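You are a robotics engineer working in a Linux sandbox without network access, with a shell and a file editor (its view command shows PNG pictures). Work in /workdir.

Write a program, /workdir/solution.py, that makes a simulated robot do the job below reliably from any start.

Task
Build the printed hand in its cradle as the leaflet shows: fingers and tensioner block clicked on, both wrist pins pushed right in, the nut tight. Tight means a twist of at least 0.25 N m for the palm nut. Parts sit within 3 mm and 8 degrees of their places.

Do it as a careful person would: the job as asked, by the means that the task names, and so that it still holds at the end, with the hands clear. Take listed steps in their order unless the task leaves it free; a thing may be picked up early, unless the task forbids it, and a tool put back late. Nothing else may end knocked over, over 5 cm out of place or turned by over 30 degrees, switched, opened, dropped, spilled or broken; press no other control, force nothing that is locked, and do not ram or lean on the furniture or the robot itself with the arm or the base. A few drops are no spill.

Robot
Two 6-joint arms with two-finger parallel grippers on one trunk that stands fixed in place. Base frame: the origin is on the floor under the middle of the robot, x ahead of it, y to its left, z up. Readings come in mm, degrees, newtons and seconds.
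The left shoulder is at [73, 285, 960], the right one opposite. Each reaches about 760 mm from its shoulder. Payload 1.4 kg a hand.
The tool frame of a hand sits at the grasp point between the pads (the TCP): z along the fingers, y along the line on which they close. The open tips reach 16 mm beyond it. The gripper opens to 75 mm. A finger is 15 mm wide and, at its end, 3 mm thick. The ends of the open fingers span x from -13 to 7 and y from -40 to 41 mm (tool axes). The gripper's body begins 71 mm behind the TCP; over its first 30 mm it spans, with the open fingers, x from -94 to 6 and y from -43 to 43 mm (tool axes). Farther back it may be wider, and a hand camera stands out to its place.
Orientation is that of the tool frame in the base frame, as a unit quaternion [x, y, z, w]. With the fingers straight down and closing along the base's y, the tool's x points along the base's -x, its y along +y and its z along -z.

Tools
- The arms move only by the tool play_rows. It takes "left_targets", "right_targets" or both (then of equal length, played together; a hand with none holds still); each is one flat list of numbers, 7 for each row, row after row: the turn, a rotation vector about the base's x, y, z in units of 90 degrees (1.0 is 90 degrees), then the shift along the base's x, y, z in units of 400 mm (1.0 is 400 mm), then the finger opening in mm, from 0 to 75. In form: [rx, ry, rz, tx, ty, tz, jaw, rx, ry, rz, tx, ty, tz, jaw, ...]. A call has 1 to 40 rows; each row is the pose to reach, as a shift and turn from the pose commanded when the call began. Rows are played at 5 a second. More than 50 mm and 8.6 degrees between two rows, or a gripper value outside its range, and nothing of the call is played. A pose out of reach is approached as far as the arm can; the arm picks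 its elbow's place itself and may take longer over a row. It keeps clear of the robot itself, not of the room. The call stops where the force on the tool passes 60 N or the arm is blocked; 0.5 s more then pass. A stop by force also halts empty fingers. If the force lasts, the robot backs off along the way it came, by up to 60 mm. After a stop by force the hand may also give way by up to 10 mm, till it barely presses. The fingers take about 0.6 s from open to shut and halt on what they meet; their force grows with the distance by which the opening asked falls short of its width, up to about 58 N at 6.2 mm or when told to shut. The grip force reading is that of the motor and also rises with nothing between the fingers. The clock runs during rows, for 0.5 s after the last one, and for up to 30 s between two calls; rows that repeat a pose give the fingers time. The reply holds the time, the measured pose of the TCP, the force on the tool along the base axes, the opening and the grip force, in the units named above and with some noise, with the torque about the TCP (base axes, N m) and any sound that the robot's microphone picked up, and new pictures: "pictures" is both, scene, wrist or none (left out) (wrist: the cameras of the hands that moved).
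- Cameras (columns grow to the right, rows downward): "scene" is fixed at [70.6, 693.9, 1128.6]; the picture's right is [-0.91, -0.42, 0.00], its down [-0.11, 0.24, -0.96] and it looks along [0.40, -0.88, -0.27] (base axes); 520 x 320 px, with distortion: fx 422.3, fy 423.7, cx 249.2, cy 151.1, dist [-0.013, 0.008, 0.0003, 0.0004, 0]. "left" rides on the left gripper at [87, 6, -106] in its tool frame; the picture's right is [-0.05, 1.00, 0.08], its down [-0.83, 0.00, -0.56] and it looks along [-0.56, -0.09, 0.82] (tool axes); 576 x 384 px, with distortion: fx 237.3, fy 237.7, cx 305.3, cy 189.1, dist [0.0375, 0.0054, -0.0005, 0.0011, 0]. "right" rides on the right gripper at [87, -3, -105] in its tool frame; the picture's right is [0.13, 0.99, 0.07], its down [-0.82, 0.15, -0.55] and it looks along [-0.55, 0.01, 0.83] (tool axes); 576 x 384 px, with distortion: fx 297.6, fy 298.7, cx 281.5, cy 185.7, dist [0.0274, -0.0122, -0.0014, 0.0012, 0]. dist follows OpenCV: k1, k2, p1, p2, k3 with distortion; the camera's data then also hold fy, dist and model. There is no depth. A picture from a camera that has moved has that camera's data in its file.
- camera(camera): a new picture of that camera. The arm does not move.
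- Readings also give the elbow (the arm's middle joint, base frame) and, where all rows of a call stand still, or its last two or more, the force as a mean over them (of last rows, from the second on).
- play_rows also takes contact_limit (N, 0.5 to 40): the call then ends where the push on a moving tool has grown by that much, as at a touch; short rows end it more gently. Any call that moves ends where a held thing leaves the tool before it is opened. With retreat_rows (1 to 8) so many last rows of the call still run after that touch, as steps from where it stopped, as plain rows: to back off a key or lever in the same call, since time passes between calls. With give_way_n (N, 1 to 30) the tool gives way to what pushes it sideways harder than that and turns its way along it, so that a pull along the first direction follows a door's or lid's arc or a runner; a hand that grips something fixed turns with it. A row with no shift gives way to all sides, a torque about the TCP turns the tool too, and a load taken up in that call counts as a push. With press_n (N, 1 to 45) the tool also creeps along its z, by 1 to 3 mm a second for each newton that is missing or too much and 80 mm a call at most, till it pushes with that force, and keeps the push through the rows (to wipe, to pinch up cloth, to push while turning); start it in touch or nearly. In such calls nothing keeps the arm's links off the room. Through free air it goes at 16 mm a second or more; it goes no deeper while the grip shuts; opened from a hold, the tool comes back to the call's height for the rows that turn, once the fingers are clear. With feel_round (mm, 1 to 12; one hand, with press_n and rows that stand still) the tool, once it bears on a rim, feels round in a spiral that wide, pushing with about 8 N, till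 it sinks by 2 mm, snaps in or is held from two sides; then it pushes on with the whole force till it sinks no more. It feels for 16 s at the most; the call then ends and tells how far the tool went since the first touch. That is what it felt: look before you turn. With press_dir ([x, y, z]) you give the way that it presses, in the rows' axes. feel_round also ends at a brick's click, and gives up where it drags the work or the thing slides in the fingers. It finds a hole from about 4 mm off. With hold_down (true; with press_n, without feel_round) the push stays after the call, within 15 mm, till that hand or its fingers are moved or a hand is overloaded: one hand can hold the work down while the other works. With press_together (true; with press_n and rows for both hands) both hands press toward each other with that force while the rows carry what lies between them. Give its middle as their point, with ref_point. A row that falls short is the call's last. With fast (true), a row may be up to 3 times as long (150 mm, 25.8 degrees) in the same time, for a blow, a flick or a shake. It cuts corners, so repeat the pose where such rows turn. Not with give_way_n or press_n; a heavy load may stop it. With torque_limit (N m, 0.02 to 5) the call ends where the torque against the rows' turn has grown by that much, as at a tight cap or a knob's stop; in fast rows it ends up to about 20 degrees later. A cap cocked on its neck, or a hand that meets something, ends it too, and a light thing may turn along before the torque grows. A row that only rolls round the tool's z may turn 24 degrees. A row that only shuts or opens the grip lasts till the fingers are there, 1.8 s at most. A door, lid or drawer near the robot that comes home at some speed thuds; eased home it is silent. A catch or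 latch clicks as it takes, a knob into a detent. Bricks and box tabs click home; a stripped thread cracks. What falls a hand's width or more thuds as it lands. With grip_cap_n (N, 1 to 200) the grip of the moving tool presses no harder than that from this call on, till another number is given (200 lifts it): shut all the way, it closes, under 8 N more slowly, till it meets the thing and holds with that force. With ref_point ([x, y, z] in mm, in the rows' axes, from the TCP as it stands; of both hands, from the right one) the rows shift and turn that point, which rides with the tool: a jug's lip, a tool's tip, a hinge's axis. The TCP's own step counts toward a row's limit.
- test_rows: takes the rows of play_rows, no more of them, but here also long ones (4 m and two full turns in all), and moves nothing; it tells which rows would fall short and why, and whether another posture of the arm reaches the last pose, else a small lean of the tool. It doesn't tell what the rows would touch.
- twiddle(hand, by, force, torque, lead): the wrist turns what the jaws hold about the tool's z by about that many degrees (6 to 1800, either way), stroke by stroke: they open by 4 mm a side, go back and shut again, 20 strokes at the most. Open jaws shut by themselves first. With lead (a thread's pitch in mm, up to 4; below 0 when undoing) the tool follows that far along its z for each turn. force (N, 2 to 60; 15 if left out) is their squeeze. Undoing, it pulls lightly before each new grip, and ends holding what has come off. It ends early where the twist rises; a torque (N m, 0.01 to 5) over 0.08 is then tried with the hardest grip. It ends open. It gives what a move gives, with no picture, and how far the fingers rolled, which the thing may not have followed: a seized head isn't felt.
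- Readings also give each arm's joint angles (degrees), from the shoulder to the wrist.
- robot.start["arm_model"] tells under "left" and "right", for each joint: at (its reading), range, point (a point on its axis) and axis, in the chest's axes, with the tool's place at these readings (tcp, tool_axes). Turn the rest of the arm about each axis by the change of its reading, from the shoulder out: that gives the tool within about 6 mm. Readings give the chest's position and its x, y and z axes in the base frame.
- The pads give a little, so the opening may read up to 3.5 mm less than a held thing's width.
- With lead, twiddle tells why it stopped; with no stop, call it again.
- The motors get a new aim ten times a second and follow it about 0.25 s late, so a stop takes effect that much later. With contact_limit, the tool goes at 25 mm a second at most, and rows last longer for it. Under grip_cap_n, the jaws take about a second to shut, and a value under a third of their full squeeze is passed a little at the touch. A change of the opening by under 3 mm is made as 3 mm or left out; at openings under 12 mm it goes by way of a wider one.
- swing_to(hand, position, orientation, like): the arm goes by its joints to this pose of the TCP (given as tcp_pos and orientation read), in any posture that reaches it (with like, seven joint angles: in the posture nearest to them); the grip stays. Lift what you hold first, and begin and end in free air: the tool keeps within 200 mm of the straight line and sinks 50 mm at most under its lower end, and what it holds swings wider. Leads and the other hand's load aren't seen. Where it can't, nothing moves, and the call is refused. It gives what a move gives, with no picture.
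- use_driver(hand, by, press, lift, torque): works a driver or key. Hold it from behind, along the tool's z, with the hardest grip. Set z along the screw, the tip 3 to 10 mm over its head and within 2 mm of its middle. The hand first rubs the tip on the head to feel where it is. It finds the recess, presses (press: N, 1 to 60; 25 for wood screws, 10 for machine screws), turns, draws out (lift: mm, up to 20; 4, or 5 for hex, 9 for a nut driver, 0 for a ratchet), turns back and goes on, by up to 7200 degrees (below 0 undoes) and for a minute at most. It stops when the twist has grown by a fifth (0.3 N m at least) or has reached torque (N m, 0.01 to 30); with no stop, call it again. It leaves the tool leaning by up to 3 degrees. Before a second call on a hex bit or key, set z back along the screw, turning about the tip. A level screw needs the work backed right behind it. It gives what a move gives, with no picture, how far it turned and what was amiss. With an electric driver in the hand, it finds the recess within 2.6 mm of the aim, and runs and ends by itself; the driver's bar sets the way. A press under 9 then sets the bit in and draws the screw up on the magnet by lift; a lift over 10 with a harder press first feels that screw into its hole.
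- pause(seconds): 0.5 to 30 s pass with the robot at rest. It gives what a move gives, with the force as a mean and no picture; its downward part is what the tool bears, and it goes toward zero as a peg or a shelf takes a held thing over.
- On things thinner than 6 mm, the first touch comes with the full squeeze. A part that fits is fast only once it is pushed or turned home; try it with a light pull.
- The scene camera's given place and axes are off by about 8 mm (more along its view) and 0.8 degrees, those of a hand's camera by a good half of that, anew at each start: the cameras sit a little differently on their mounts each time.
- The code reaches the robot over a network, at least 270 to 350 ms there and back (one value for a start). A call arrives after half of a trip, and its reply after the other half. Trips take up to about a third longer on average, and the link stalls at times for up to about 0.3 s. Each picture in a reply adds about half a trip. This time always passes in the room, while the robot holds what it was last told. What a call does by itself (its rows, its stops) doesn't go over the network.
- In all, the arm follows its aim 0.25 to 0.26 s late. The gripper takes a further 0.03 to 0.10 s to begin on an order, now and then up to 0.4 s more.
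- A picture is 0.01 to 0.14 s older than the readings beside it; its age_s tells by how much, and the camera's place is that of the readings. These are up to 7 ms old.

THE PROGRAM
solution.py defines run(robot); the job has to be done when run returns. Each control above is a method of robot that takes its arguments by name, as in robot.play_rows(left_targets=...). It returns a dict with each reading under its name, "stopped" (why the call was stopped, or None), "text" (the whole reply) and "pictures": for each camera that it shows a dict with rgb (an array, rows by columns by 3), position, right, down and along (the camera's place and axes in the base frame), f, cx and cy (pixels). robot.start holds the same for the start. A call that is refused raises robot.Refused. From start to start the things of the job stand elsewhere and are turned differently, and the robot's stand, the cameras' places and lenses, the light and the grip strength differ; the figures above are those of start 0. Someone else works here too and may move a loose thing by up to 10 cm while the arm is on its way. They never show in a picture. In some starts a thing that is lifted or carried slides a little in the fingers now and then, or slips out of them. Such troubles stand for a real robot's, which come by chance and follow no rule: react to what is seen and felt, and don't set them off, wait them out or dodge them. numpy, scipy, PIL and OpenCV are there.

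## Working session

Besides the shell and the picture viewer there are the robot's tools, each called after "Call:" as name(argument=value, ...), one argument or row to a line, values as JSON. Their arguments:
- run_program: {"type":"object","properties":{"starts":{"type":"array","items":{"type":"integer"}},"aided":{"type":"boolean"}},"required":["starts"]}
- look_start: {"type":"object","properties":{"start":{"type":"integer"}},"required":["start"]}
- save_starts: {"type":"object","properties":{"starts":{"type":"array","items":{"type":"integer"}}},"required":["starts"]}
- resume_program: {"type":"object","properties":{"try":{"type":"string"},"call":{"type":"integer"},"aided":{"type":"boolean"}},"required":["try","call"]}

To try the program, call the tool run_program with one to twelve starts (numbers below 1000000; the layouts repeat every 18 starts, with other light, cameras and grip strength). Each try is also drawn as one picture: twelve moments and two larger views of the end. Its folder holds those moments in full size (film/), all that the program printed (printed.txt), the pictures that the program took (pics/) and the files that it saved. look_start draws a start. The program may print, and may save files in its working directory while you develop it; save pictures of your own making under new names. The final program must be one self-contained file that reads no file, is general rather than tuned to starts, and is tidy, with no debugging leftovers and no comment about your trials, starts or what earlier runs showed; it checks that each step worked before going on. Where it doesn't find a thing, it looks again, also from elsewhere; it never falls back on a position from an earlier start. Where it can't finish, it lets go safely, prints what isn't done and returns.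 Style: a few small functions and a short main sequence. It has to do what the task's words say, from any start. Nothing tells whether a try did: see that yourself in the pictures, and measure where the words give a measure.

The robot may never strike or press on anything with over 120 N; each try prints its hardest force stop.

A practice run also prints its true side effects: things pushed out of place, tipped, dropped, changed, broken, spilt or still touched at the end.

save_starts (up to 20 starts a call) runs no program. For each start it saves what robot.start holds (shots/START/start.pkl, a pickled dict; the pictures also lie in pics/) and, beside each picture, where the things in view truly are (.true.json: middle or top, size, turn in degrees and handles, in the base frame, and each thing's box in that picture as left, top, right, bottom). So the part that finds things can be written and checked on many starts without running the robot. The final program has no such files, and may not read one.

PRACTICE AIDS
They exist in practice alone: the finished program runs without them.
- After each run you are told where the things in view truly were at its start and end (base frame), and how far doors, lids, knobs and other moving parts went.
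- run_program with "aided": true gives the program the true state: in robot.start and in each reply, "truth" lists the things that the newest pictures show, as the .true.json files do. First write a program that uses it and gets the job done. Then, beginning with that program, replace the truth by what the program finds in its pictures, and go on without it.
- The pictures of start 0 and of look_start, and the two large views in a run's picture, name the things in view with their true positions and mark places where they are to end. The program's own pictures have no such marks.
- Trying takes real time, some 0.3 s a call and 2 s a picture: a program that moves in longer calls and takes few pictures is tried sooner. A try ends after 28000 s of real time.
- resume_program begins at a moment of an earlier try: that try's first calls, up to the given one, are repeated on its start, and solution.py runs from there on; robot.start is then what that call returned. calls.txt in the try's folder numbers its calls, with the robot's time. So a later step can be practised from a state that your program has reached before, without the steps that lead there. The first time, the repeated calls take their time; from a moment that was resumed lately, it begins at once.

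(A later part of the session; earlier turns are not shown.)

```bash
cd /workdir && cat src/60_plan.py src/50_world.py
```

```text
# ---------------------------------------------------------------- the parts, in the leaflet's order

PAD, FINGERTIP = np.array([[-2, 0, 8], [5.7, 0, 14.2]])
HEAD_RIM = np.array([-11.4, 0, 8.3])  # where a finger meets a wrist pin from behind
ON_PALM = [(46, y, 20.7) for y in range(-40, 41, 10)]  # where a fingertip can hold the hand down
ON_LINKS = [moved(knuckle, (x, 0, 18.1)) for knuckle, *_ in FINGERS.values() for x in (-16, 13, 24)]


class Part(Thing):
    """A loose part. It goes to its place on a base from an offset, the entry, where it may first touch.

    Each grip is a point, a closing direction and a width; those as wide as the first serve to mount the part.
    """

    def __init__(self, name, colour, solids, base, place, entry, grips, falls=(), turns=(0,), lean=12, clicks=False):
        super().__init__(name, colour, solids)
        self.base, self.places, self.entry = base, [place @ at(yaw=turn) for turn in turns], entry
        self.grips, self.lean, self.clicks, self.touched, self.mounted = grips, lean, clicks, False, False
        for fall in map(pose, falls):
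            self.rests.append(at(z=-moved(fall, self.shape.corners)[:, 2].min()) @ fall)

    def likely_rests(self):
        return self.rests if self.touched else self.rests[:1]


def finger_part(name, colour, solids, base, place, middle, end):
    grips = [((middle, 0, 9.5), Y, 16.4), ((middle, 0, 9), Z, 18), ((end / 2 - 3.6, 0, 9), X, end + 7.3)]
    return Part(f'{colour} {name}', colour, solids, base, place, 13 * Z, grips, (90 * X, -90 * X, 180 * X), clicks=True)


def wrist_pin(name, cuff, side):
    solids = [(prism(circle(0, 0, 9.6, 6), -11.1, 0, 0), 'own'), (prism(circle(0, 0, 2.9), 0, 16.2, 0), 'steel')]
    return Part(name, 'black', solids, cuff, at(54.4, 40.2 * side, 14.4, -90 * side), 17 * side * Y,
                [((-12.5, 0, 0), Y, 19.2), ((3, 0, 0), X, 28.2)], [-90 * Y], lean=-24)


def kit(cradle):
    palm = Part('palm', 'blue', palm_solids(), cradle, at(), 8.5 * Z,
                [((3.5, 0, 14), unit(Y + skew * X), 14.8) for skew in (0, 0.5, -0.5)] + [((-22, 0, 12), Y, 64.6)])
    links = [finger_part('link', colour, link_solids(length), palm, knuckle, length / 2 - 2, length + 7.3)
             for colour, (knuckle, length, _, _) in FINGERS.items()]
    tips = [finger_part('tip', link.colour, tip_solids(length), link, at(joint), 17, length)
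            for link, (_, joint, length, _) in zip(links, FINGERS.values())]
    bar = Part('tendon bar', 'pink', [slab(6.9, 24.4, 14.2), dot(0, 0, 3.6, 14.2)], palm, at(27.7, 0, 4.1), 23 * Z,
               [((0, 0, 10), Y, 48.8), ((0, 0, 8), X, 13.8), ((0, 0, 7), Z, 14.6)], (90 * Y, -90 * Y), (0, 180))
    cover = Part('cover', 'white', cover_solids(), palm, at(0, 0, 20.7), 16.6 * Z, [((14.9, 0, 7.5), X, 53)])
    nut = Part('nut', 'brass', [(prism(circle(0, 0, 12.4, 24), 0, 11.4), 'own'), dot(0, 0, 3.2, 11.4)], palm,
               at(2.2, 0, 37.3), 1 * Z, [((0, 0, 8.5), Y, 24.8)], turns=range(0, 360, 20), lean=0)
    cuff = Part('cuff', 'blue', cuff_solids(), palm, at(-78.8), 24 * Z,
                [((0, 0, 51), Y, 14.6), ((0, 0, 51), X, 25.4), ((54, 37, 15), Y, 6), ((54, -37, 15), Y, 6)])
    pins = [wrist_pin('first wrist pin', cuff, -1), wrist_pin('second wrist pin', cuff, 1)]
    block = Part('tensioner block', 'white', [slab(19.7, 13.8, 17), *(dot(x, 0, 2.8, 17.5) for x in (-11.6, 0, 11.6))],
                 cuff, at(z=43.1), 9.7 * Z,
                 [((0, 0, 10), Y, 27.6), ((0, 0, 9), X, 39.6), ((0, 0, 8.5), Z, 17.4)], (90 * X, -90 * X), (0, 180), clicks=True)
    return [palm, *links, *tips, bar, cover, nut, cuff, *pins, block]


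# ---------------------------------------------------------------- planning

TRUNK = Shape([(box(-100, 166, -440, 440, 789, 864), 'own')]
              + [(prism(circle(60, y, 70), 900, 1040), 'own') for y in (300, -300)], 100)
Grasp = collections.namedtuple('Grasp', 'cost arm hold width opening slack mounts')


@functools.cache
def gripper_points(side, opening):
    bulk = [box(-94, 0, -45, 45, -90, -69), prism(circle(-44, 0, 36, 8), -200, -90), box(0, 99, -20, 20, -131, -112)]
    shape = Shape(jaw_solids(side, opening) + [(corners, 'bulk') for corners in bulk], 4)
    return np.vstack([shape.points, shape.corners])


def clearance(world, arm, T, opening, part, part_pose):
    """The room that the open gripper has at pose T, with the part lying at part_pose."""
    points = gripper_points(arm.side, round(min(opening, 75)))
    as_read = moved(arm.foot.base @ forward(arm.joints(T)), points)
    allowance, points = 0.05 * norm((points - PAD) * (1, 0.3, 1), axis=1), moved(T, points)
    room = points[:, 2] - world.level + 6 - allowance
    for thing in world.things:
        if thing.frame:
            inside = moved(inv(part_pose if thing is part else thing.pose()), points) / world.scale
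            close = norm(inside - thing.shape.middle, axis=1) < thing.shape.radius + 15
            if close.any():
                room[close] = np.minimum(room[close], thing.shape.depths(inside[close]).min(1))
    return min((room - allowance).min(), TRUNK.depths(np.vstack([points, as_read])).min() / 3)


def grasps(world, arms, part, T, slacks=((0, 0, 0),)):
    """All ways to hold a part that lies at pose T. With slack, the closing jaws turn the part into line."""
    down = -T[2, :3]
    for (number, (point, axis, width)), sign in itertools.product(enumerate(part.grips), (1, -1)):
        if abs(axis @ down) > 0.5:
            continue
        allowed = [slack for slack in slacks if np.radians(abs(slack[0])) * width < np.ptp(part.shape.corners @ down) / 2]
        square = at(*np.multiply(point, world.scale))
        square[:3, 0], square[:3, 1] = unit(np.cross(sign * axis, down)), sign * axis
        square[:3, 2] = np.cross(square[:3, 0], square[:3, 1])
        for lean in range(-54, 61, 6):
            hold = square @ pose((0, -lean, 0)) @ at(*-PAD * (part.lean != 0, 1, 1))
            deepest = ((moved(hold, [(5.7, 0, 14.2), (-6.4, 0, 14.2)]) - square[:3, 3]) @ down).max()
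            hold = at(*(6 * world.scale - deepest) * down) @ hold
            mounts = width == part.grips[0][2] and down[2] < -0.9 and abs(lean - part.lean) <= (18 if part.lean else 0)
            for arm, slack, place in itertools.product(arms, allowed, part.places[:len(part.places) // 2 or 1]):
                cost = 4 * (number > 0) + ((lean - part.lean) / 10) ** 2 + norm(slack)
                across = (width * world.scale + 14 * abs(np.sin(np.radians(slack[2])))) / np.cos(np.radians(slack[2]))
                yield Grasp(cost, arm, inv(part.places[0]) @ place @ hold, width * world.scale, across, slack,
                            mounts and not any(slack))


def tool_pose(grasp, T):
    rise = np.sin(np.radians(abs(grasp.slack[0]))) * grasp.opening / 2
    return at(z=rise) @ T @ grasp.hold @ pose(grasp.slack, PAD) @ at(*-PAD)


def feasible(world, part, T, options, gap, most=10, least_room=0):
    """The cheapest grasps that reach the part at pose T and have room with the jaws a gap wider than the part."""
    opened = [grasp._replace(opening=grasp.opening + gap) for grasp in options]
    rated = [grasp._replace(cost=grasp.cost + grasp.arm.strain(tool_pose(grasp, T))) for grasp in opened]
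    chosen = []
    for grasp in sorted(rated, key=cost_of):
        if grasp.cost < np.inf and sum(other.arm is grasp.arm for other in chosen) < most:
            room = clearance(world, grasp.arm, tool_pose(grasp, T), grasp.opening, part, T)
            if room > least_room:
                chosen.append(grasp._replace(cost=grasp.cost + max(3 - room, 0) ** 2))
    return sorted(chosen, key=cost_of)


def cost_of(option):
    return option[0]


def mountings(world, arms, part):
    """The grasps with which a part can be put in its place."""
    found = []
    for place in part.places[:2]:
        T = part.base.pose() @ world.rescaled(place)
        found += feasible(world, part, T, [grasp for grasp in grasps(world, arms, part, T) if grasp.mounts], 4)
    return sorted(found, key=cost_of)


def pickups(world, arms, part, most=10):
    slacks = [(0, 0, 0)] + [(roll, 0, yaw) for roll in (-24, -12, 0, 12, 24) for yaw in (-40, -20, 0, 20, 40) if roll or yaw]
    for allowed, gap, least_room in ((slacks[:1], 12, 0), (slacks, 9, 0), (slacks, 7, -2.5)):
        found = feasible(world, part, part.pose(), grasps(world, arms, part, part.pose(), allowed), gap, most, least_room)
        if found:
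            break
    return found


def straddling(a, b, lean):
    """The tool's pose with a fingertip on each of two points."""
    T = at(*(a + b) / 2)
    T[:3, 0], T[:3, 1] = unit(np.cross(Z, b - a)), unit(b - a)
    T[:3, 2] = np.cross(T[:3, 0], T[:3, 1])
    return T @ pose((0, -lean, 0)) @ at(-5.7 if lean > 0 else 6.4, 0, -14.2)


def plan_bridge(world, arms, palm, spot, anchors):
    """The arm, the pose and the anchor with which one fingertip best presses on a spot while the other holds the palm down."""
    def cost(option):
        arm, T, anchor = option
        q, behind = arm.joints(T), (spot[:3, 3] - anchor) @ spot[:3, 0]
        if behind < 30 or norm(anchor - spot[:3, 3]) > 77 or strain(q) == np.inf:
            return np.inf
        ahead = lead(q, -35 * behind / (behind - 15) * T[2, :3], FINGERTIP)
        return strain(q) + min(strain(q + ahead), 30) + norm(ahead) / 3 + 400 / behind + 16 * (1 + T[2, 2])
    return min(((arm, straddling(*(spot[:3, 3], anchor)[::way], lean), anchor)
                for anchor in moved(palm.pose(), np.multiply(anchors, world.scale))
                for arm, way, lean in itertools.product(arms, (1, -1), range(-21, 46, 6))), key=cost)


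def plan_tap(world, arms, pin, T):
    """The way to stand with both fingers behind the head of a pin at pose T."""
    options = [Grasp(((lean - 6) / 10) ** 2, arm, at(-36, 0, 8, yaw) @ pose((0, 180 - lean, 0)) @ at(3, 0, -4), 0, 0, (0, 0, 0), False)
               for arm, yaw, lean in itertools.product(arms, (90, -90), range(-18, 37, 6))]
    return feasible(world, pin, T, options, 14, least_room=-np.inf)[0]


def plan_stroke(arm, centre):
    """The longest run of poses that turn the tool clockwise about a point, each as upright as the arm's reach allows."""
    tilts = [pose(lean * unit(np.cross((centre - arm.foot.base)[:3, 3], Z)), centre[:3, 3]) for lean in np.arange(0, 4, 0.25)]
    poses = np.array([[tilt @ at(yaw=yaw) @ pose(180 * X) @ at(2.5, 0, -10) for tilt in tilts] for yaw in range(0, 360, 7)])
    poses = poses[np.arange(len(poses)), (arm.strain(poses) < np.inf).argmax(1)]
    poses = poses[np.argsort(arm.joints(poses)[:, 5])]
    return max(np.split(poses, np.flatnonzero(arm.strain(poses) == np.inf)), key=len)[1:]


def cells(points):
    """Columns and rows in a map of the table."""
    return np.int32((points[:, :2] + (0, 1100)) / 2)


def free_poses(world, part, cradle, rest):
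    """Poses on the table, lying on the given face, that leave a part room; and that room."""
    lying = world.rescaled(at(*-moved(rest, part.shape.middle)[:2]) @ rest)
    poses = np.vstack([shifted(at(450, 0, world.level, yaw) @ lying, around(260, 20), around(900, 20))
                       for yaw in range(0, 360, 15)])
    free = np.zeros((1100, 450), np.uint8)
    cv2.fillConvexPoly(free, cells(moved(cradle.pose(), [(220, 520, 0), (-98, 520, 0), (-160, 0, 0), (-98, -520, 0), (220, -520, 0)])), 1)
    free[:, :95] = 0
    for thing in world.things:
        if thing.frame and thing is not part:
            cv2.fillConvexPoly(free, cv2.convexHull(cells(moved(thing.pose(), thing.shape.corners * world.scale))), 0)
    rim = part.shape.corners[ConvexHull(moved(rest, part.shape.corners)[:, :2]).vertices]
    probes = np.vstack([rim, part.shape.skin[:int(part.shape.radius)]])
    distances, room = 2 * cv2.distanceTransform(free, cv2.DIST_L2, 5), np.inf
    for probe in np.insert(probes * world.scale, 3, 1, axis=1):
        column, row = cells(poses @ probe).T
        room = np.minimum(room, distances[row, column])
    return poses[room > 8], room[room > 8]


def plan_rest(world, arm, part, cradle):
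    """A pose on the table where an arm can lay down the part that it holds."""
    poses, room = free_poses(world, part, cradle, max(part.rests, key=lambda rest: rest[2, :3] @ part.pose()[2, :3]))
    return poses[(arm.strain(poses @ inv(part.frame.local())) - np.minimum(room, 60) + 99 * (poses[:, 0, 3] < 300)).argmin()]


def plan_relay(world, arms, part, cradle, onward):
    """A grasp and a pose on the table that bring a part to where one of the onward grasps can take it."""
    first = pickups(world, arms, part, 10 if part.pose()[2, 2] > 0.9 else 40)
    for rest in part.rests:
        usable = [grasp for grasp in first if (rest @ grasp.hold)[2, 2] < -0.45 and abs((rest @ grasp.hold)[2, 1]) < 0.3]
        if not usable:
            continue
        poses, room = free_poses(world, part, cradle, rest)
        leaving = np.array([grasp.cost + 10 * (1 + (rest @ grasp.hold)[2, 2]) + grasp.arm.strain(poses @ grasp.hold)
                            for grasp in usable])
        taking = np.array([grasp.cost + grasp.arm.strain(poses @ inv(rest) @ part.rests[0] @ grasp.hold) for grasp in onward])
        costs = (leaving.min(0) + taking.min(0) + 10 * ramp(room, 40, 8)
                 + norm(poses[:, :2, 3] - part.pose()[:2, 3], axis=1) / 200 + 4 * ramp(poses[:, 0, 3], 340, 240))
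        for i in np.argsort(costs)[:min(300, np.isfinite(costs).sum())]:
            pair = usable[leaving[:, i].argmin()], onward[taking[:, i].argmin()]
            if all(clearance(world, grasp.arm, poses[i] @ grasp.hold, grasp.width + 12, part, poses[i]) > 0
                   for grasp in pair[:1 + (rest is part.rests[0])]):
                return pair[0], poses[i]
    return None


def plan(world, arms, part, cradle):
    """How to take a part next: a grasp, and where to set it down first if it can't go straight to its place."""
    options = mountings(world, arms, part)
    for margin in (8, np.inf) if options else ():
        onward = [grasp for grasp in options if grasp.cost < options[0].cost + margin]
        alike = [grasp._replace(hold=inv(place) @ part.places[0] @ grasp.hold) for grasp in onward for place in part.places]
        direct = feasible(world, part, part.pose(), alike, 8) if part.pose()[2, 2] > 0.9 else []
        found = (direct[0], None) if direct else plan_relay(world, arms, part, cradle, onward)
        if found:
            return found
    raise Trouble('it cannot be reached')


# ---------------------------------------------------------------- what has been seen

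HUES = {'purple': (265, 35), 'red': (357, 16), 'orange': (21, 14), 'yellow': (47, 16), 'green': (125, 55),
        'blue': (222, 25), 'pink': (335, 20), 'brass': (43, 18)}
ON_TABLE, IN_PLACE = (0.5, 0.5, 30, 50, 50, 0.3), (0.4, 0.4, 1.5, 1.5, 1, 0.4)
GRIPPED, SLIPPED = (2, 3, 2, 1, 0.7, 1), (3, 15, 3, 6, 1, 6)
FIRM, LOOSE = (4, 4, 5, 5, 5, 5), (6, 6, 10, 20, 20, 20)


class Estimate:
< truncated lines 262-293 >
...imate, self.parent, self.base, self.own = estimate, parent, base, estimate.unknowns(*spread)
        self.pivot = base if pivot is None else at(*pivot)
        self.beyond = inv(self.pivot) @ base

    def unknowns(self):
        return np.r_[self.parent.unknowns(), self.own] if self.parent else self.own

    def local(self):
        return self.pivot @ untwist(self.estimate.x[self.own]) @ self.beyond

    def pose(self):
        return self.parent.pose() @ self.local() if self.parent else self.local()


class Posture:
    """Where an arm's tool truly is at given joint readings."""

    def __init__(self, arm, q):
        self.unknowns, self.pose = arm.unknowns, functools.partial(arm.real, q)


class Hand:
    """An arm's tool as it stood for its latest picture: what a held thing hangs on."""

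    def __init__(self, arm):
        self.arm = arm

    def unknowns(self):
        return self.arm.view.tool.unknowns()

    def pose(self):
        return self.arm.view.tool.pose()


class View(Picture):
    """A picture of a hand camera, with the gripper blanked out and its grey used to balance the colours."""

    def __init__(self, arm, data, opening):
        super().__init__(data)
        self.arm = arm
        q = inverse(inv(arm.foot.base) @ camera_pose(data) @ inv(arm.bracket.base))
        self.stretch = ramp(q[2], 45, 20) ** 2  # the readings are least true with the elbow nearly straight
        self.tool = Frame(arm.estimate, Posture(arm, q), np.eye(4), np.repeat([0.15 + self.stretch / 3, 0.6 + 6 * self.stretch], 3))
        gripper = np.zeros(self.free.shape, np.uint8)
        for corners, _ in jaw_solids(arm.side, opening) + [(box(-94, 2, -48, 48, -110, -70), 'own')]:
            cv2.fillConvexPoly(gripper, cv2.convexHull(np.int32(self.pixels(moved(inv(arm.bracket.pose()), corners)))), 1)
        self.free &= cv2.dilate(gripper, np.ones((7, 7))) == 0
        grey = np.median(unit(self.rgb[gripper > 0] + 2.0), axis=0)
        hsv = cv2.cvtColor(cv2.GaussianBlur(np.float32(self.rgb / grey), (0, 0), 0.8), cv2.COLOR_RGB2HSV)
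        self.hsv = np.float16(hsv / (1, 1, np.median(hsv[self.free, 2])))

    def camera(self):
        return self.tool.pose() @ self.arm.bracket.pose()

    def likeness(self, colour, pixels):
        """How much the given pixels look like a colour, from 0 to 1."""
        hue, saturation, value = np.moveaxis(np.float32(self.read(self.hsv, pixels)), -1, 0)
        if colour == 'black':
            return ramp(value, 1.0, 0.4) * ramp(saturation * value, 0.3, 0.1)
        if colour == 'white':
            return ramp(value, 0.5, 1.2) * ramp(saturation, 0.35, 0.08)
        if colour == 'grey':
            return ramp(saturation, 0.35, 0.15)
        middle, width = HUES[colour]
        return np.exp(-(((hue - middle + 180) % 360 - 180) / width) ** 2) * ramp(saturation, 0.1, 0.8 if 0 < middle < 60 else 0.6)


class Thing:
    def __init__(self, name, colour, solids, spacing=1.2):
        self.name, self.colour, self.shape, self.frame = name, colour, Shape(solids, spacing), None
        self.rests = [at(z=-self.shape.corners[:, 2].min())]
        self.least_score = {'white': 0.38, 'black': 0.27, 'brass': 0.27}.get(colour, 0.19)

    def unknowns(self):
        return self.frame.unknowns()

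    def pose(self):
        return self.frame.pose()


class Sighting:
    """A thing fitted into one view. Its pose is the camera's view of it, in the kit's units."""

    def __init__(self, view, thing, guess, index, spread=LOOSE):
        self.view, self.thing, shape = view, thing, thing.shape
        self.pose, self.firmness = view.fit(shape, guess, index, spread)
        self.edges = view.agreement(shape, [self.pose], index, 0.3)[0]
        pixels = view.pixels(moved(self.pose, shape.skin))
        shown = view.shows(pixels) & ~shape.hides(inv(self.pose)[:3, 3], shape.skin)
        matches = [view.likeness(colour, pixels[shown & (shape.skin_paints == paint)])
                   for paint, colour in (('own', thing.colour), ('black', 'black'))]
        self.colours = min([match.mean() for match in matches if len(match) > 4], default=0)
        self.score = self.edges * np.sqrt(self.colours)


class World:
    def __init__(self, things):
        self.estimate, self.things = Estimate(), things
        self.table = Frame(self.estimate, None, at(400, 0, 742), (0.01, 0.01, 0.01, 0.01, 0.01, 12))
        self.size = self.estimate.unknowns(6)

    @property
    def scale(self):
        return 0.95 + self.estimate.x[self.size[0]] / 100

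    @property
    def level(self):
        return self.table.pose()[2, 3]

    def rescaled(self, T, power=1):
        T = np.array(T)
        T[..., :3, 3] *= self.scale ** power
        return T

    def seen_from(self, view, T):
        return self.rescaled(inv(view.camera()) @ T, -1)

    def middle(self, thing):
        return moved(thing.pose(), thing.shape.middle * self.scale)

    def hidden(self, view, points, skip=None, margin=-0.3):
        """Which points lie behind a thing whose place is known."""
        hidden, eye = np.zeros(len(points), bool), view.camera()[:3, 3]
        rays = unit(points - eye)
        for thing in self.things:
            if thing.frame and thing is not skip:
                close = ~hidden & (norm(np.cross(rays, self.middle(thing) - eye), axis=1) < thing.shape.radius + 5)
                if close.any():
                    inward = inv(thing.pose())
                    hidden[close] = thing.shape.hides(moved(inward, eye) / self.scale,
                                                     moved(inward, points[close]) / self.scale, margin)
        return hidden

    def open_edges(self, view, thing, seen):
        """The edge points of a thing that a view shows, and their share of those that face it."""
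        index = thing.shape.edges(inv(seen)[:3, 3])
        points = moved(seen, thing.shape.points[index])
        shown = view.shows(view.pixels(points)) & (points[:, 2] > 20)
        shown[shown] = ~self.hidden(view, moved(view.camera(), points[shown] * self.scale), thing)
        return index[shown], shown.sum() / max(len(index), 1)

    def accept(self, sighting):
        view, frame = sighting.view, sighting.thing.frame
        ray = sighting.pose[:3, :3].T @ moved(sighting.pose, sighting.thing.shape.middle)
        doubt = inv(sighting.firmness + np.eye(6) * 1e-4) + np.diag([12 / sighting.thing.shape.radius] * 3 + [0.25] * 3) ** 2
        doubt[3:, 3:] += np.outer(ray, ray) * (0.6 / sighting.thing.shape.radius) ** 2
        weight = np.linalg.cholesky(inv(doubt)).T
        index = np.unique(np.r_[view.tool.unknowns(), view.arm.bracket.own, frame.unknowns(), self.size])
        self.estimate.learn(index, lambda: weight @ twist(inv(sighting.pose) @ self.seen_from(view, frame.pose())))

    def put(self, thing, T, parent, spread, pivot=None):
        """Hangs a thing on a parent at about pose T. The spread is meant along the parent's axes."""
        local = inv(parent.pose()) @ T
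        thing.frame = Frame(self.estimate, parent, local, spread, local[:3, 3] if pivot is None else pivot)

    def track(self, view, thing, doubt=3, least=0.35, spread=LOOSE):
        """The thing as a view shows it within doubt of where it is expected; None if too little of it is in sight."""
        seen = self.seen_from(view, thing.pose())
        middle = moved(seen, thing.shape.middle)
        if middle[2] < 0.45 * norm(middle) - thing.shape.radius or norm(middle) > 400 + 3 * thing.shape.radius:
            return None
        index, share = self.open_edges(view, thing, seen)
        if share >= least:
            steps = around(doubt, max(norm(middle) / 220, doubt / 20))
            poses = shifted(seen, steps, steps)
            seen = poses[view.agreement(thing.shape, poses, index[::len(index) // 200 + 1], 1.2).argmax()]
            index, share = self.open_edges(view, thing, seen)
        return Sighting(view, thing, seen, index, spread) if share >= least else None

    def spots(self, views, thing, centre, reach):
        """Places on the table where the views show a patch of a thing's colour, the clearest first."""
        x, y = np.meshgrid(around(reach[0], 3), around(reach[1], 3))
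        points = moved(centre, np.dstack([x, y, 0 * x]))
        points[..., 2] = self.level + 0.6 * np.ptp(thing.shape.corners[:, 2])
        window = np.ones((int(thing.shape.radius / 3) * 2 + 3,) * 2)
        total, weights = np.zeros(x.shape), np.full(x.shape, 0.1)
        for view in views:
            seen = moved(inv(view.camera()), points)
            pixels, distance = view.pixels(seen), norm(seen, axis=2)
            shown = view.shows(pixels) & (seen[..., 2] > 20) & (distance < 500 + 2 * thing.shape.radius)
            like = np.ones(x.shape, np.float32)
            like[shown] = view.likeness(thing.colour, pixels[shown])
            weight = shown * (300 / distance) ** 2
            total += weight * cv2.morphologyEx(like, cv2.MORPH_TOPHAT, window)
            weights += weight
        like = np.subtract(*[cv2.GaussianBlur(total / weights, (0, 0), thing.shape.radius / k) for k in (10, 3)])
        peaks = (like == cv2.dilate(like, window)) & (like > 0.03)
        return points[peaks][np.argsort(-like[peaks])]

    def witnesses(self, views, thing, spot):
        """The views that show a spot and what lies around it, the nearest first."""
        ring = spot + prism(np.vstack([circle(0, 0, k * thing.shape.radius, 6) for k in (0.3, 0.7)]), 0, 0)
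        shares = [(view.shows(view.pixels(moved(inv(view.camera()), ring))) & ~self.hidden(view, ring, thing, 1)).mean()
                  for view in views]
        ranked = [(norm(view.camera()[:3, 3] - spot) / share ** 2, view) for view, share in zip(views, shares) if share > 0.7]
        return [view for distance, view in sorted(ranked, key=lambda pair: pair[0]) if distance < 550 + 3 * thing.shape.radius]

    def examine(self, view, thing, spot, rests):
        """The best sighting of a thing that lies near a spot."""
        shape, sightings = thing.shape, []
        steps = around(4 + shape.radius / 4, max(norm(spot - view.camera()[:3, 3]) / 160, shape.radius / 20))
        for rest in rests:
            lying, scores, guesses = self.rescaled(at(*-moved(rest, shape.middle)[:2]) @ rest), [], []
            for yaw in range(0, 360, 10):
                poses = self.seen_from(view, shifted(at(*spot[:2], self.level, yaw) @ lying, steps, steps))
                agreement = view.agreement(shape, poses, shape.edges(inv(poses[len(poses) // 2])[:3, 3], 200), 1.2)
                scores.append(agreement.max())
                guesses.append(poses[agreement.argmax()])
            peaks = scores * (scores >= np.maximum(np.roll(scores, 1), np.roll(scores, -1)))
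            sightings += [Sighting(view, thing, guesses[i], shape.edges(inv(guesses[i])[:3, 3], 600))
                          for i in np.argsort(-peaks)[:3]]
        best = max(sightings, key=lambda sighting: sighting.score)
        return min((sighting for sighting in sightings if sighting is best or sighting.score > 0.7 * best.score),
                   key=lambda sighting: view.unexplained(shape, sighting.pose, moved(best.pose, shape.middle)))

    def find(self, thing, views, centre, reach, rests):
        """Looks for a thing within reach (x, y) of a pose on the table. Tells whether it was found."""
        best, tried = (thing.least_score, None, []), 0
        for spot in self.spots(views, thing, centre, reach)[:80]:
            witnesses = self.witnesses(views, thing, spot)[:4] if tried < 8 else []
            tried += bool(witnesses)
            for view in witnesses[:2]:
                self.put(thing, self.grounded(self.examine(view, thing, spot, rests), rests), self.table, ON_TABLE)
                sightings = list(filter(None, (self.track(view, thing, 4, 0.6, FIRM) for view in witnesses)))
                score = sum(sighting.score for sighting in sightings) / (len(sightings) + 0.2)
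                best = max(best, (score, thing.frame, sightings), key=lambda trial: trial[0])
        thing.score, thing.frame, sightings = best
        for sighting in sightings:
            self.accept(sighting)
        self.estimate.solve()
        return bool(sightings)

    def grounded(self, sighting, rests):
        """The pose on the table that looks most like a sighting."""
        camera, middle = sighting.view.camera(), sighting.thing.shape.middle * self.scale
        T = camera @ self.rescaled(sighting.pose)
        rest = self.rescaled(max(rests, key=lambda rest: rest[2, :3] @ T[2, :3]))
        ray, middle = moved(T, middle) - camera[:3, 3], moved(rest, middle)
        spot = camera[:3, 3] + ray * (self.level + middle[2] - camera[2, 3]) / ray[2]
        return at(*spot, yaw_of(T @ inv(rest))) @ at(*-middle) @ rest

    def calibrate(self, views, things):
        """Learns the arms' errors, the table's height and the kit's size from parts that several views show."""
        sightings, known = [], len(self.estimate.facts)
        for thing in things:
            found = [self.examine(view, thing, spot, thing.rests[:1]) for view in views
                     for spot in self.spots([view], thing, at(450, -100), (330, 800))[:2] if self.witnesses([view], thing, spot)]
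            best = max(found, key=lambda sighting: sighting.score, default=None)
            if best and best.score > 0.25:
                self.put(thing, self.grounded(best, thing.rests[:1]), self.table, ON_TABLE)
                sightings += [sighting for sighting in found if sighting.score > 0.6 * best.score
                              and near(self.grounded(sighting, thing.rests[:1]), thing.pose(), 80, 20)]
        for _ in range(3):
            del self.estimate.facts[known:]
            for sighting in sightings:
                self.accept(sighting)
            self.estimate.solve()

    def find_fixture(self, thing, views, centre, reach, exact=True):
        """Finds a large thing by its outline, within reach (x, y, turn) of a pose on the table."""
        for step, blur in ((8, 4), (2, 1.2)):
            poses = np.vstack([shifted(centre @ at(yaw=yaw), around(reach[0], step), around(reach[1], step))
                               for yaw in around(reach[2], step / 2)])
            scores = 0
            for view in views:
                seen = self.seen_from(view, poses @ self.rescaled(thing.rests[0]))
                index = thing.shape.edges(inv(seen[len(seen) // 2])[:3, 3], 150)
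                scores += view.agreement(thing.shape, seen, index, blur)
            centre, reach = poses[scores.argmax()], (12, 12, 6)
        self.put(thing, centre @ self.rescaled(thing.rests[0]), self.table, (0.1, 0.1, 10, 30, 30, 1))
        sightings = [sighting for view in views if (sighting := self.track(view, thing, 3, 0.25)) and sighting.edges > 0.2]
        for sighting in sightings if exact else []:
            self.accept(sighting)
        self.estimate.solve()
        return len(sightings) > 1
```

```bash
cd /workdir && cat src/20_shapes.py dev/harness.py dev/seg.sh dev/rel.py dev/pics.py dev/hybrid.py dev/brief.py
```

```text
# ---------------------------------------------------------------- the kit
# All parts of a kit grow or shrink together; these are the measures at scale 1. The hand's frame lies between
# the cradle's pegs, with x towards the fingers and y towards the thumb.

FINGERS = {  # knuckle, length of the link, of the tip, and of the cradle's rest
    'green': (at(67.7, -39.1, 0, -12), 38.0, 35.5, 69.5),
    'yellow': (at(75.0, -13.1, 0, -4), 46.4, 42.3, 84.0),
    'orange': (at(77.1, 13.1, 0, 3), 48.7, 45.8, 89.3),
    'red': (at(71.8, 39.1, 0, 10), 44.1, 42.3, 81.8),
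    'purple': (at(22.1, 60.2, 0, 46), 35.7, 33.8, 64.3)}


def finger_section(x, width=8.2, height=18.1):
    k = width / 8.2
    return prism(mirrored([(width, 0), (width, height - 2.4 * k), (4.4 * k, height - 0.4 * k), (0, height)], 0), x, x, 0)


def finger_body(x0, x1):
    return [(np.vstack([finger_section(x0), finger_section(x1)]), 'own')]


def lobe(root, end, height, cut):
    """Outline of a lug with two cut corners."""
    neck = end - cut * np.sign(end - root)
    return [(root, 0), (neck, 0), (end, cut), (end, height - cut), (neck, height), (root, height)]


def fork(x):
    cheeks = [(prism(lobe(x - 8.8, x + 7.3, 13.7, 3.9), 4.1 * side, 8.2 * side, 1), 'own') for side in (1, -1)]
    return cheeks + [(prism(circle(x, 7.7, 1.8, 12), -4.1, 4.1, 1), 'steel')]


def hook():
    return [(prism([(-7.3, 10), (-7.3, 12.6), (-3.3, 16.6), (9, 16.6), (9, 10)], -3.7, 3.7, 1), 'own'),
            (box(-7.3, -2.7, -3.7, 3.7, 2.3, 10), 'own'), (box(2.7, 9, -3.7, 3.7, 2.3, 10), 'own')]


def dot(x, y, radius, top):
    return prism(circle(x, y, radius), top - 1, top + 0.1), 'dot'


def slab(x, y, height):
    return prism(mirrored(mirrored([(x, y - 2.2), (x - 2.2, y)], 0), 1), 0, height), 'own'


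def arch(width, shoulder, top):
    """Outline of half an ellipse on two upright walls."""
    return np.vstack([(width, 0), circle(0, 0, 1)[:9] * (width, top - shoulder) + (0, shoulder), (-width, 0)])


def link_solids(length):
    return hook() + finger_body(9, length - 8.8) + fork(length)


def tip_solids(length):
    seam = finger_section(length - 14.6, 8, 17.2)
    cap = np.vstack([seam, finger_section(length - 3.5, 6.8, 14.3), finger_section(length, 4.5, 7.9)])
    return hook() + [(np.vstack([finger_section(9), seam]), 'own'), (cap, 'black')]


def palm_solids():
    solids = [(prism(mirrored([(-12.7, 32.3), (-8.3, 33.54)], 1), 0, 20.7), 'own'),
              (box(41.4, 54.1, -47.6, 47.6, 0, 20.7), 'own'),
              (prism(mirrored([(-8.3, 28), (41.4, 41.8)], 1), 0, 4.1), 'own'),
              (prism(circle(2.2, 0, 7.4), 4.1, 20.7), 'own'),
              (prism(circle(2.2, 0, 3), 20.7, 37.3), 'steel'), (prism(circle(27.7, 0, 3.1), 4.1, 27), 'steel')]
    for side in (1, -1):
        solids += [(prism(np.array([(-8.3, 28), (-8.3, 33.54), (41.4, 47.6), (41.4, 41.8)]) * (1, side), 0, 20.7), 'own'),
                   (prism(lobe(-16.8, -32.6, 23.7, 4.1) + [(-12.7, 0), (-12.7, 20.7)], 26.3 * side, 32.3 * side, 1), 'own'),
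                   dot(0, 22.2 * side, 4.6, 4.1)]
    for colour, (knuckle, *_) in FINGERS.items():
        stub = fork(0) + finger_body(-30 if colour == 'purple' else -24, -8.8) + [dot(-12.3, 0, 3.8, 18.1)]
        solids += [(moved(knuckle, corners), paint) for corners, paint in stub]
    return solids


def cover_solids():
    return [(prism(mirrored([(-11.7, 31.9), (37.3, 45.5), (41.5, 41.3)], 1), 0, 8.4), 'own'),
            dot(2.2, 0, 3.2, 8.4), dot(27.7, 0, 3.2, 8.4)]


def cuff_solids():
    outer, inner = arch(40.2, 14.6, 42.4), arch(35.4, 14.6, 37.9)
    solids = [(prism([*outer[i:i + 2], *inner[i:i + 2]], -47.1, 42.7, 0), 'own') for i in range(len(outer) - 1)]
    for side in (1, -1):
        solids += [(prism(lobe(42.7, 62.9, 23.6, 3.9), 34 * side, 40.2 * side, 1), 'own'),
                   (prism(circle(54.4, 14.4, 4.3), 33.9 * side, 40.3 * side, 1), 'dot')]
    return solids + [(box(-19.9, 19.9, -13.6, 13.6, 40.6, 43.1), 'own'), (box(-12.7, 12.7, -7.3, 7.3, 43.1, 52.8), 'own')]


def cradle_solids():
    return ([(box(-145.5, 135.3, -95.2, 132.5, -19.8, -13.9), 'own'), (box(-104.3, -92.3, 52.2, 124.7, -15, -13.8), 'dot'),
             (box(-132, -1.7, -46.8, 46.8, -13.9, 0), 'rest'), (box(-132, -128, -46.8, 46.8, 0, 4.9), 'rest'),
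             (prism(mirrored([(-1.7, 46.8), (66, 55.6)], 1), -13.9, 0), 'rest'),
             (prism(arch(34, 15.5, 37), -113.3, -49.8, 0), 'rest')]
            + [(moved(knuckle, box(-28, rest, -9.9, 9.9, -13.9, 0)), 'rest') for knuckle, _, _, rest in FINGERS.values()]
            + [(prism(circle(0, 22.2 * side, 2.7), 0, 8.5), 'steel') for side in (1, -1)])


def jaw_solids(side, opening):
    """The two fingers of a gripper, in its tool frame."""
    sign = 1 if side == 'left' else -1
    tip = [(14.2, -6.4, 0, 2.7), (-12.4, -30.2, 1, 7.45)]
    solids = [box(-45, 5.7, sign * (opening / 2 - 35.1), sign * (opening / 2 + 3), -69.1, -64.3)]
    for way, root in ((sign, [(-49.5, -61.9, 3, 23), (-69.1, -94, 3, 23)]),
                      (-sign, [(-54.5, -65.7, 3, 25.1), (-62.5, -80, 3, 25.1)])):
        rings = [box(back, 5.7, way * (opening / 2 + inner), way * (opening / 2 + outer), z, z)
                 for z, back, inner, outer in tip + root]
        solids += [np.vstack(pair) for pair in zip(rings, rings[1:])]
    return [(corners, 'own') for corners in solids]




# ================= development harness
import pickle, sys, time, traceback, zlib
np.set_printoptions(suppress=True, precision=1, linewidth=200)
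_run = run; ONLY = None
def _f(v, p=1): return '[' + ' '.join('%.*f' % (p, x) for x in v) + ']'
class Logged:
    def __init__(s, robot):
        s.r, s.start, s.Refused, s.n, s.truth = robot, robot.start, robot.Refused, 0, None
        s.f = None if getattr(robot, 'replay', 0) == 1 else open('log.pkl', 'wb'); s.put('start', {}, robot.start)
    def put(s, name, kw, r):
        if s.f: pickle.dump(zlib.compress(pickle.dumps((name, kw, r)), 1), s.f); s.f.flush()
    def __getattr__(s, name):
        def call(**kw):
            r = getattr(s.r, name)(**kw); s.n += 1; s.put(name, kw, r); s.last = r
            if r.get('truth') and r.get('pictures'): s.truth = r['truth']
            extra = [l for l in r['text'].split('\n') if not l.startswith(('t:', 'left_', 'right_', 'chest', 'left joints', 'right joints', 'picture', 'truth', 'stops so'))] if name != 'camera' else []
            o = {k: v for k, v in kw.items() if 'targets' not in k and k != 'press_dir'}
            if extra:
                h = kw.get('hand') or ('left' if 'left_targets' in kw else 'right')
                print(f'    #{s.n} {name} F={r.get(h + "_ft_force")} w={r.get(h + "_opening")}', ' | '.join(extra)[:300])
            return r
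        return call
def _wrap(owner, name, after):
    f = getattr(owner, name) if owner else globals()[name]
    def g(*a, **k):
        out = f(*a, **k); after(out, *a); return out
    setattr(owner, name, g) if owner else globals().__setitem__(name, g)
def _truth(w, p):
    if not LOG.truth or not p.frame: return ''
    m = w.middle(p); t = min(LOG.truth, key=lambda t: norm(np.array(t['centre']) - m) + 30 * (p.name.split()[-1] not in t['name']))
    return f"| true {_f(np.array(t['centre']) - m)} {t['yaw']:.0f} {t.get('tilt')}" if p.name.split()[-1] in t['name'] else ''
def _pose(T): return _f(np.r_[T[:3, 3], yaw_of(T), np.degrees(np.arccos(np.clip(T[2, 2], -1, 1)))], 0)
def _plan(out, w, arms, p, c):
    g, relay = out
    print(f'#{LOG.n} t={time.process_time():.0f} PLAN {p.name} at', _pose(p.pose()), *([g.arm.side, 'cost %.0f w %.0f' % (g.cost, g.width), 'lean %.0f' % np.degrees(np.arcsin(-(p.pose() @ g.hold)[2, 0])), g.slack if any(g.slack) else ''] if g else ['NONE']), '' if relay is None else f'relay {_pose(relay)}')
_wrap(None, 'plan', _plan)
_wrap(World, 'find', lambda out, w, t, views, *a: len(views) < 18 and print(f'  #{LOG.n} find {t.name} {len(views)}v {t.score:.2f}', _pose(t.pose()) if out else 'NOT FOUND', _truth(w, t)))
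def _track(out, w, v, t, *a):
    t.seen = out
    if out:
        a, b = moved(out.pose, t.shape.middle), moved(w.seen_from(v, t.pose()), t.shape.middle)
        t.news = 'e=%.2f c=%.2f lat %.1f ray %.1f rot %.1f' % (out.edges, out.colours, norm(np.cross(a, unit(b))), norm(a) - norm(b), norm(twist(inv(out.pose) @ w.seen_from(v, t.pose()))[:3]))
    else: t.news = 'unseen'
_wrap(World, 'track', _track)
_wrap(Builder, 'confirm', lambda out, b, p: print(f'  #{LOG.n} confirm {out} {p.news}', _truth(b.world, p)))
_wrap(Builder, 'inspect_hold', lambda out, b, p, *a: print(f'  #{LOG.n} hold w={b.arm.opening} {p.news}', _f(twist(p.frame.local() @ b.grasp.hold)), _truth(b.world, p)))
def _off(b, p): return _f(twist(inv(b.seat(p)) @ p.pose()))
_wrap(Builder, 'lower', lambda out, b, p, *a: print(f'  #{LOG.n} LOWER {p.name}', _off(b, p), 'base', _off(b, p.base) if p.base is not b.cradle else ''))
_wrap(Builder, 'mount', lambda out, b, p, *a: print(f'  #{LOG.n} RESULT {p.name} {p.news}', _off(b, p), _truth(b.world, p)))
_wrap(Builder, 'fasten', lambda out, b, p: print(f'  #{LOG.n} FAST {p.name} True real={time.time() - T0:.0f}'))
_wrap(None, 'plan_bridge', lambda out, w, arms, palm, spot, *a: print(f'  #{LOG.n} BRIDGE', out[0].side, _f(moved(inv(spot), out[2])), _f(out[0].joints(out[1]), 0)))
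_wrap(Builder, 'wind', lambda out, b, c, w: print(f'  #{LOG.n} WIND {out:.2f} z={b.parts[13].places[0][2, 3]:.1f}', *TQ) or TQ.clear()); TQ = []
_wrap(Arm, 'turn', lambda out, arm, poses, *a: TQ.append('%d:%.0f/%.0f' % (len(poses), 100 * arm.torque[2], norm((arm.tool() - poses[-1])[:3, 3]))))
def _press(out, arm, T, force=(0, 0, 0), *a):
    if norm(force) > 4.5: print(f'      #{LOG.n} press {norm(force):.0f}', _f(arm.force, 0), _f(arm.torque, 2), _f(twist(inv(T) @ arm.tool())), arm.sounds.upper())
_wrap(Arm, 'press', _press)
_wrap(Arm, 'grip', lambda out, arm, jaw, *a: jaw == 0 and a and print(f'      #{LOG.n} grip {a} w={arm.opening}', LOG.last[arm.side + '_gripper_force'], arm.sounds.upper() if a else ''))
T0 = time.time()
_add = Builder.add
def _add2(b, p):
    if p.base is not b.cradle and not p.base.mounted or ONLY and not any(word in p.name for word in ONLY): return
    try: return _add(b, p)
    except Trouble: print('NOT DONE', p.name)
    except Exception: traceback.print_exc(file=sys.stdout)
    if b.grasp: b.recover(p)
_dh = Builder.drive_home
Builder.drive_home = lambda b, *pins: _dh(b, *[p for p in pins if p.mounted])
def _tap(out, b, p):
    w = b.world; v = p.seen and twist(inv(w.seen_from(b.arm.view, b.seat(p))) @ p.seen.pose)
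    print(f'  #{LOG.n} TAP {p.name} {bool(out)} {p.news}', _f(v) if p.seen else '', 'cuff', _off(b, p.base), 'palm', _off(b, p.base.base), _truth(w, p))
_wrap(Builder, 'tap', _tap)
Builder.add = _add2
_wrap(Builder, 'take_stock', lambda out, b: print('STOCK scale %.3f level %.1f' % (b.world.scale, b.world.level), _pose(b.cradle.pose()), _pose(b.world.things[-1].pose()), ' '.join('%.2f' % p.score if p.frame else 'NO:' + p.name for p in b.parts)))
_wrap(Builder, '__init__', lambda out, b, *a: globals().__setitem__('B', b))
def run(robot):
    global LOG
    LOG = Logged(robot); out = sys.stdout
    if LOG.f: sys.stdout = open('log.txt', 'w', buffering=1)
    try: _run(LOG)
    except Exception: traceback.print_exc(file=sys.stdout)
    finally: sys.stdout = out
#!/bin/bash
# dev/seg.sh RUN first last [grep -v pattern]: log lines of those calls
awk -v a=$2 -v b=$3 '{if (match($0,/#[0-9]+/)) n=substr($0,RSTART+1,RLENGTH-1)+0} n>=a && n<=b' /workdir/runs/$1/log.txt | grep -v "${4:-zzzz}" | sed 's/^ *//; s/; the commanded pose is now the measured one//; s/stopped in row/row/' | cut -c1-${W:-160}
# python3 dev/rel.py RUN a b: per picture, the true poses of things on the cradle (only those that changed)
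import sys; sys.path.insert(0,'/workdir/dev')
from recs import *
name,a,b=sys.argv[1],int(sys.argv[2]),int(sys.argv[3]); c=np.array(re.search(r'level \S+ \[(\S+) (\S+) (\S+)',text(name)).groups(),float); seen=set()
for n,nm,kw,r in recs(name,True):
    if n>b: break
    if n<a: continue
    now={(t['name'].split()[-1],*map(int,t['centre']),int(t['yaw']),t.get('tilt')) for t in r.get('truth',[]) if np.linalg.norm(t['centre']-c)<170 and c[2]-14<t['centre'][2]<c[2]+60}
    if now-seen: print(n,*['%s %d %d %d/%d/%s;'%t for t in sorted(now-seen)])
    seen={s for s in seen if not any(s[0]==t[0] and np.linalg.norm(np.subtract(s[1:4],t[1:4]))<12 for t in now)}|now
# python3 dev/pics.py 008_start19 43 65 [-c cols] [-s scale] [--crop l t r b] : pictures of those calls (or the last picture before) -> v/a.png
import sys,pickle,zlib,argparse,cv2,numpy as np
a=argparse.ArgumentParser(); a.add_argument('items',nargs='+'); a.add_argument('-c',type=int,default=3); a.add_argument('-s',type=float,default=1); a.add_argument('--crop',type=int,nargs=4); a.add_argument('-o',default='v/a.png'); a=a.parse_args()
ims=[]; P={}
for it in a.items:
    if '_' in it:
        P={}; f=open(f'/workdir/runs/{it}/log.pkl','rb'); n=0
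        while True:
            try: z=pickle.load(f)
            except EOFError: break
            if len(z)>20000: P[n]=z
            n+=1
        continue
    lo,_,hi=it.partition('-')
    for n in ([k for k in P if int(lo)<=k<=int(hi)] if hi else [max(k for k in P if k<=int(lo))]):
        for cam,d in pickle.loads(zlib.decompress(P[n]))[2]['pictures'].items():
            im=np.array(d['rgb'],np.uint8)
            if a.crop: im=im[a.crop[1]:a.crop[3],a.crop[0]:a.crop[2]]
            im=cv2.resize(im,None,fx=a.s,fy=a.s,interpolation=cv2.INTER_CUBIC if a.s>1 else cv2.INTER_AREA)
            cv2.putText(im,f'{n}{cam[0]}',(2,12),0,.45,(255,0,0),1); ims.append(im)
h=max(i.shape[0] for i in ims); w=max(i.shape[1] for i in ims); c=min(a.c,len(ims))
S=np.zeros((h*((len(ims)+c-1)//c),w*c,3),np.uint8)
for i,im in enumerate(ims): S[i//c*h:i//c*h+im.shape[0],i%c*w:i%c*w+im.shape[1]]=im
cv2.imwrite(a.o,S[...,::-1]); print(len(ims),S.shape)

class Stop(BaseException): pass
class Hybrid:
    def __init__(s, robot, name, last):
        s.robot, s.Refused, s.f, s.n, s.last, s.live = robot, robot.Refused, open(f'/workdir/runs/{name}/log.pkl', 'rb'), 0, last, False
        s.start = s.next()[2]
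    def next(s): return pickle.loads(zlib.decompress(pickle.load(s.f)))
    def __getattr__(s, name):
        def call(**kw):
            if s.live: return getattr(s.robot, name)(**kw)
            s.n += 1
            if s.n > s.last: s.live = True; raise Stop()
            nm, k, r = s.next(); assert nm == name
            return r
        return call
_run0, _runlog = _run, run
def _run(robot):
    try: _run0(robot)
    except Stop: print('LIVE'); experiment(B)
def run(robot): _runlog(Hybrid(robot, *RESUME))
def snap(b, arm, *words):
    arm.photograph(); print('   PIC', LOG.n, [(t['name'][:9], *map(int, t['centre']), int(t['yaw']), t.get('tilt')) for t in LOG.truth if any(w in t['name'] for w in words) and norm(t['centre'] - arm.tool()[:3, 3]) < 110])
# one line per start: per part: relays, troubles, result
import sys,re,glob
for f in sorted(glob.glob(f'/workdir/runs/{sys.argv[1]}*/log.txt')):
    out=[];cur=None
    for l in open(f):
        if l.startswith('STOCK'): out.append(' '.join(re.findall(r'NO:[a-z ]+',l)))
        elif m:=re.match(r'#(\d+) t=\d+ PLAN (.*?) at',l):
            n=''.join(w[0] for w in m[2].split()) if ' ' in m[2] else m[2]
            out.append('+' if n==cur else f' | {m[1]} {n}'); cur=n
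        elif m:=re.match(r'([a-z ]+): (.*)',l): out.append(f' <{m[2][-14:]}>')
        elif 'LOWER' in l: out.append('L')
        elif 'BRIDGE' in l: out.append('B')
        elif 'WIND' in l: out.append('w')
        elif 'TAP' in l: out.append('t' if 'True' in l else 'T!')
        elif 'NOT DONE' in l: out.append(' FAIL')
        elif 'confirm False' in l: out.append('?')
        elif 'FAST' in l: out.append('.' if 'True' in l else ' FAIL')
        elif 'Error' in l: out.append(' '+l.strip()[:60])
        elif 'left the tool' in l: out.append('D')
        elif 'blocked' in l: out.append('b')
        if m:=re.search(r'heard: (\w+)',l): out.append('s' if m[1]=='snap' else f'({m[1]})')
    print(f.split('/')[-2][9:]+':',''.join(out))
```

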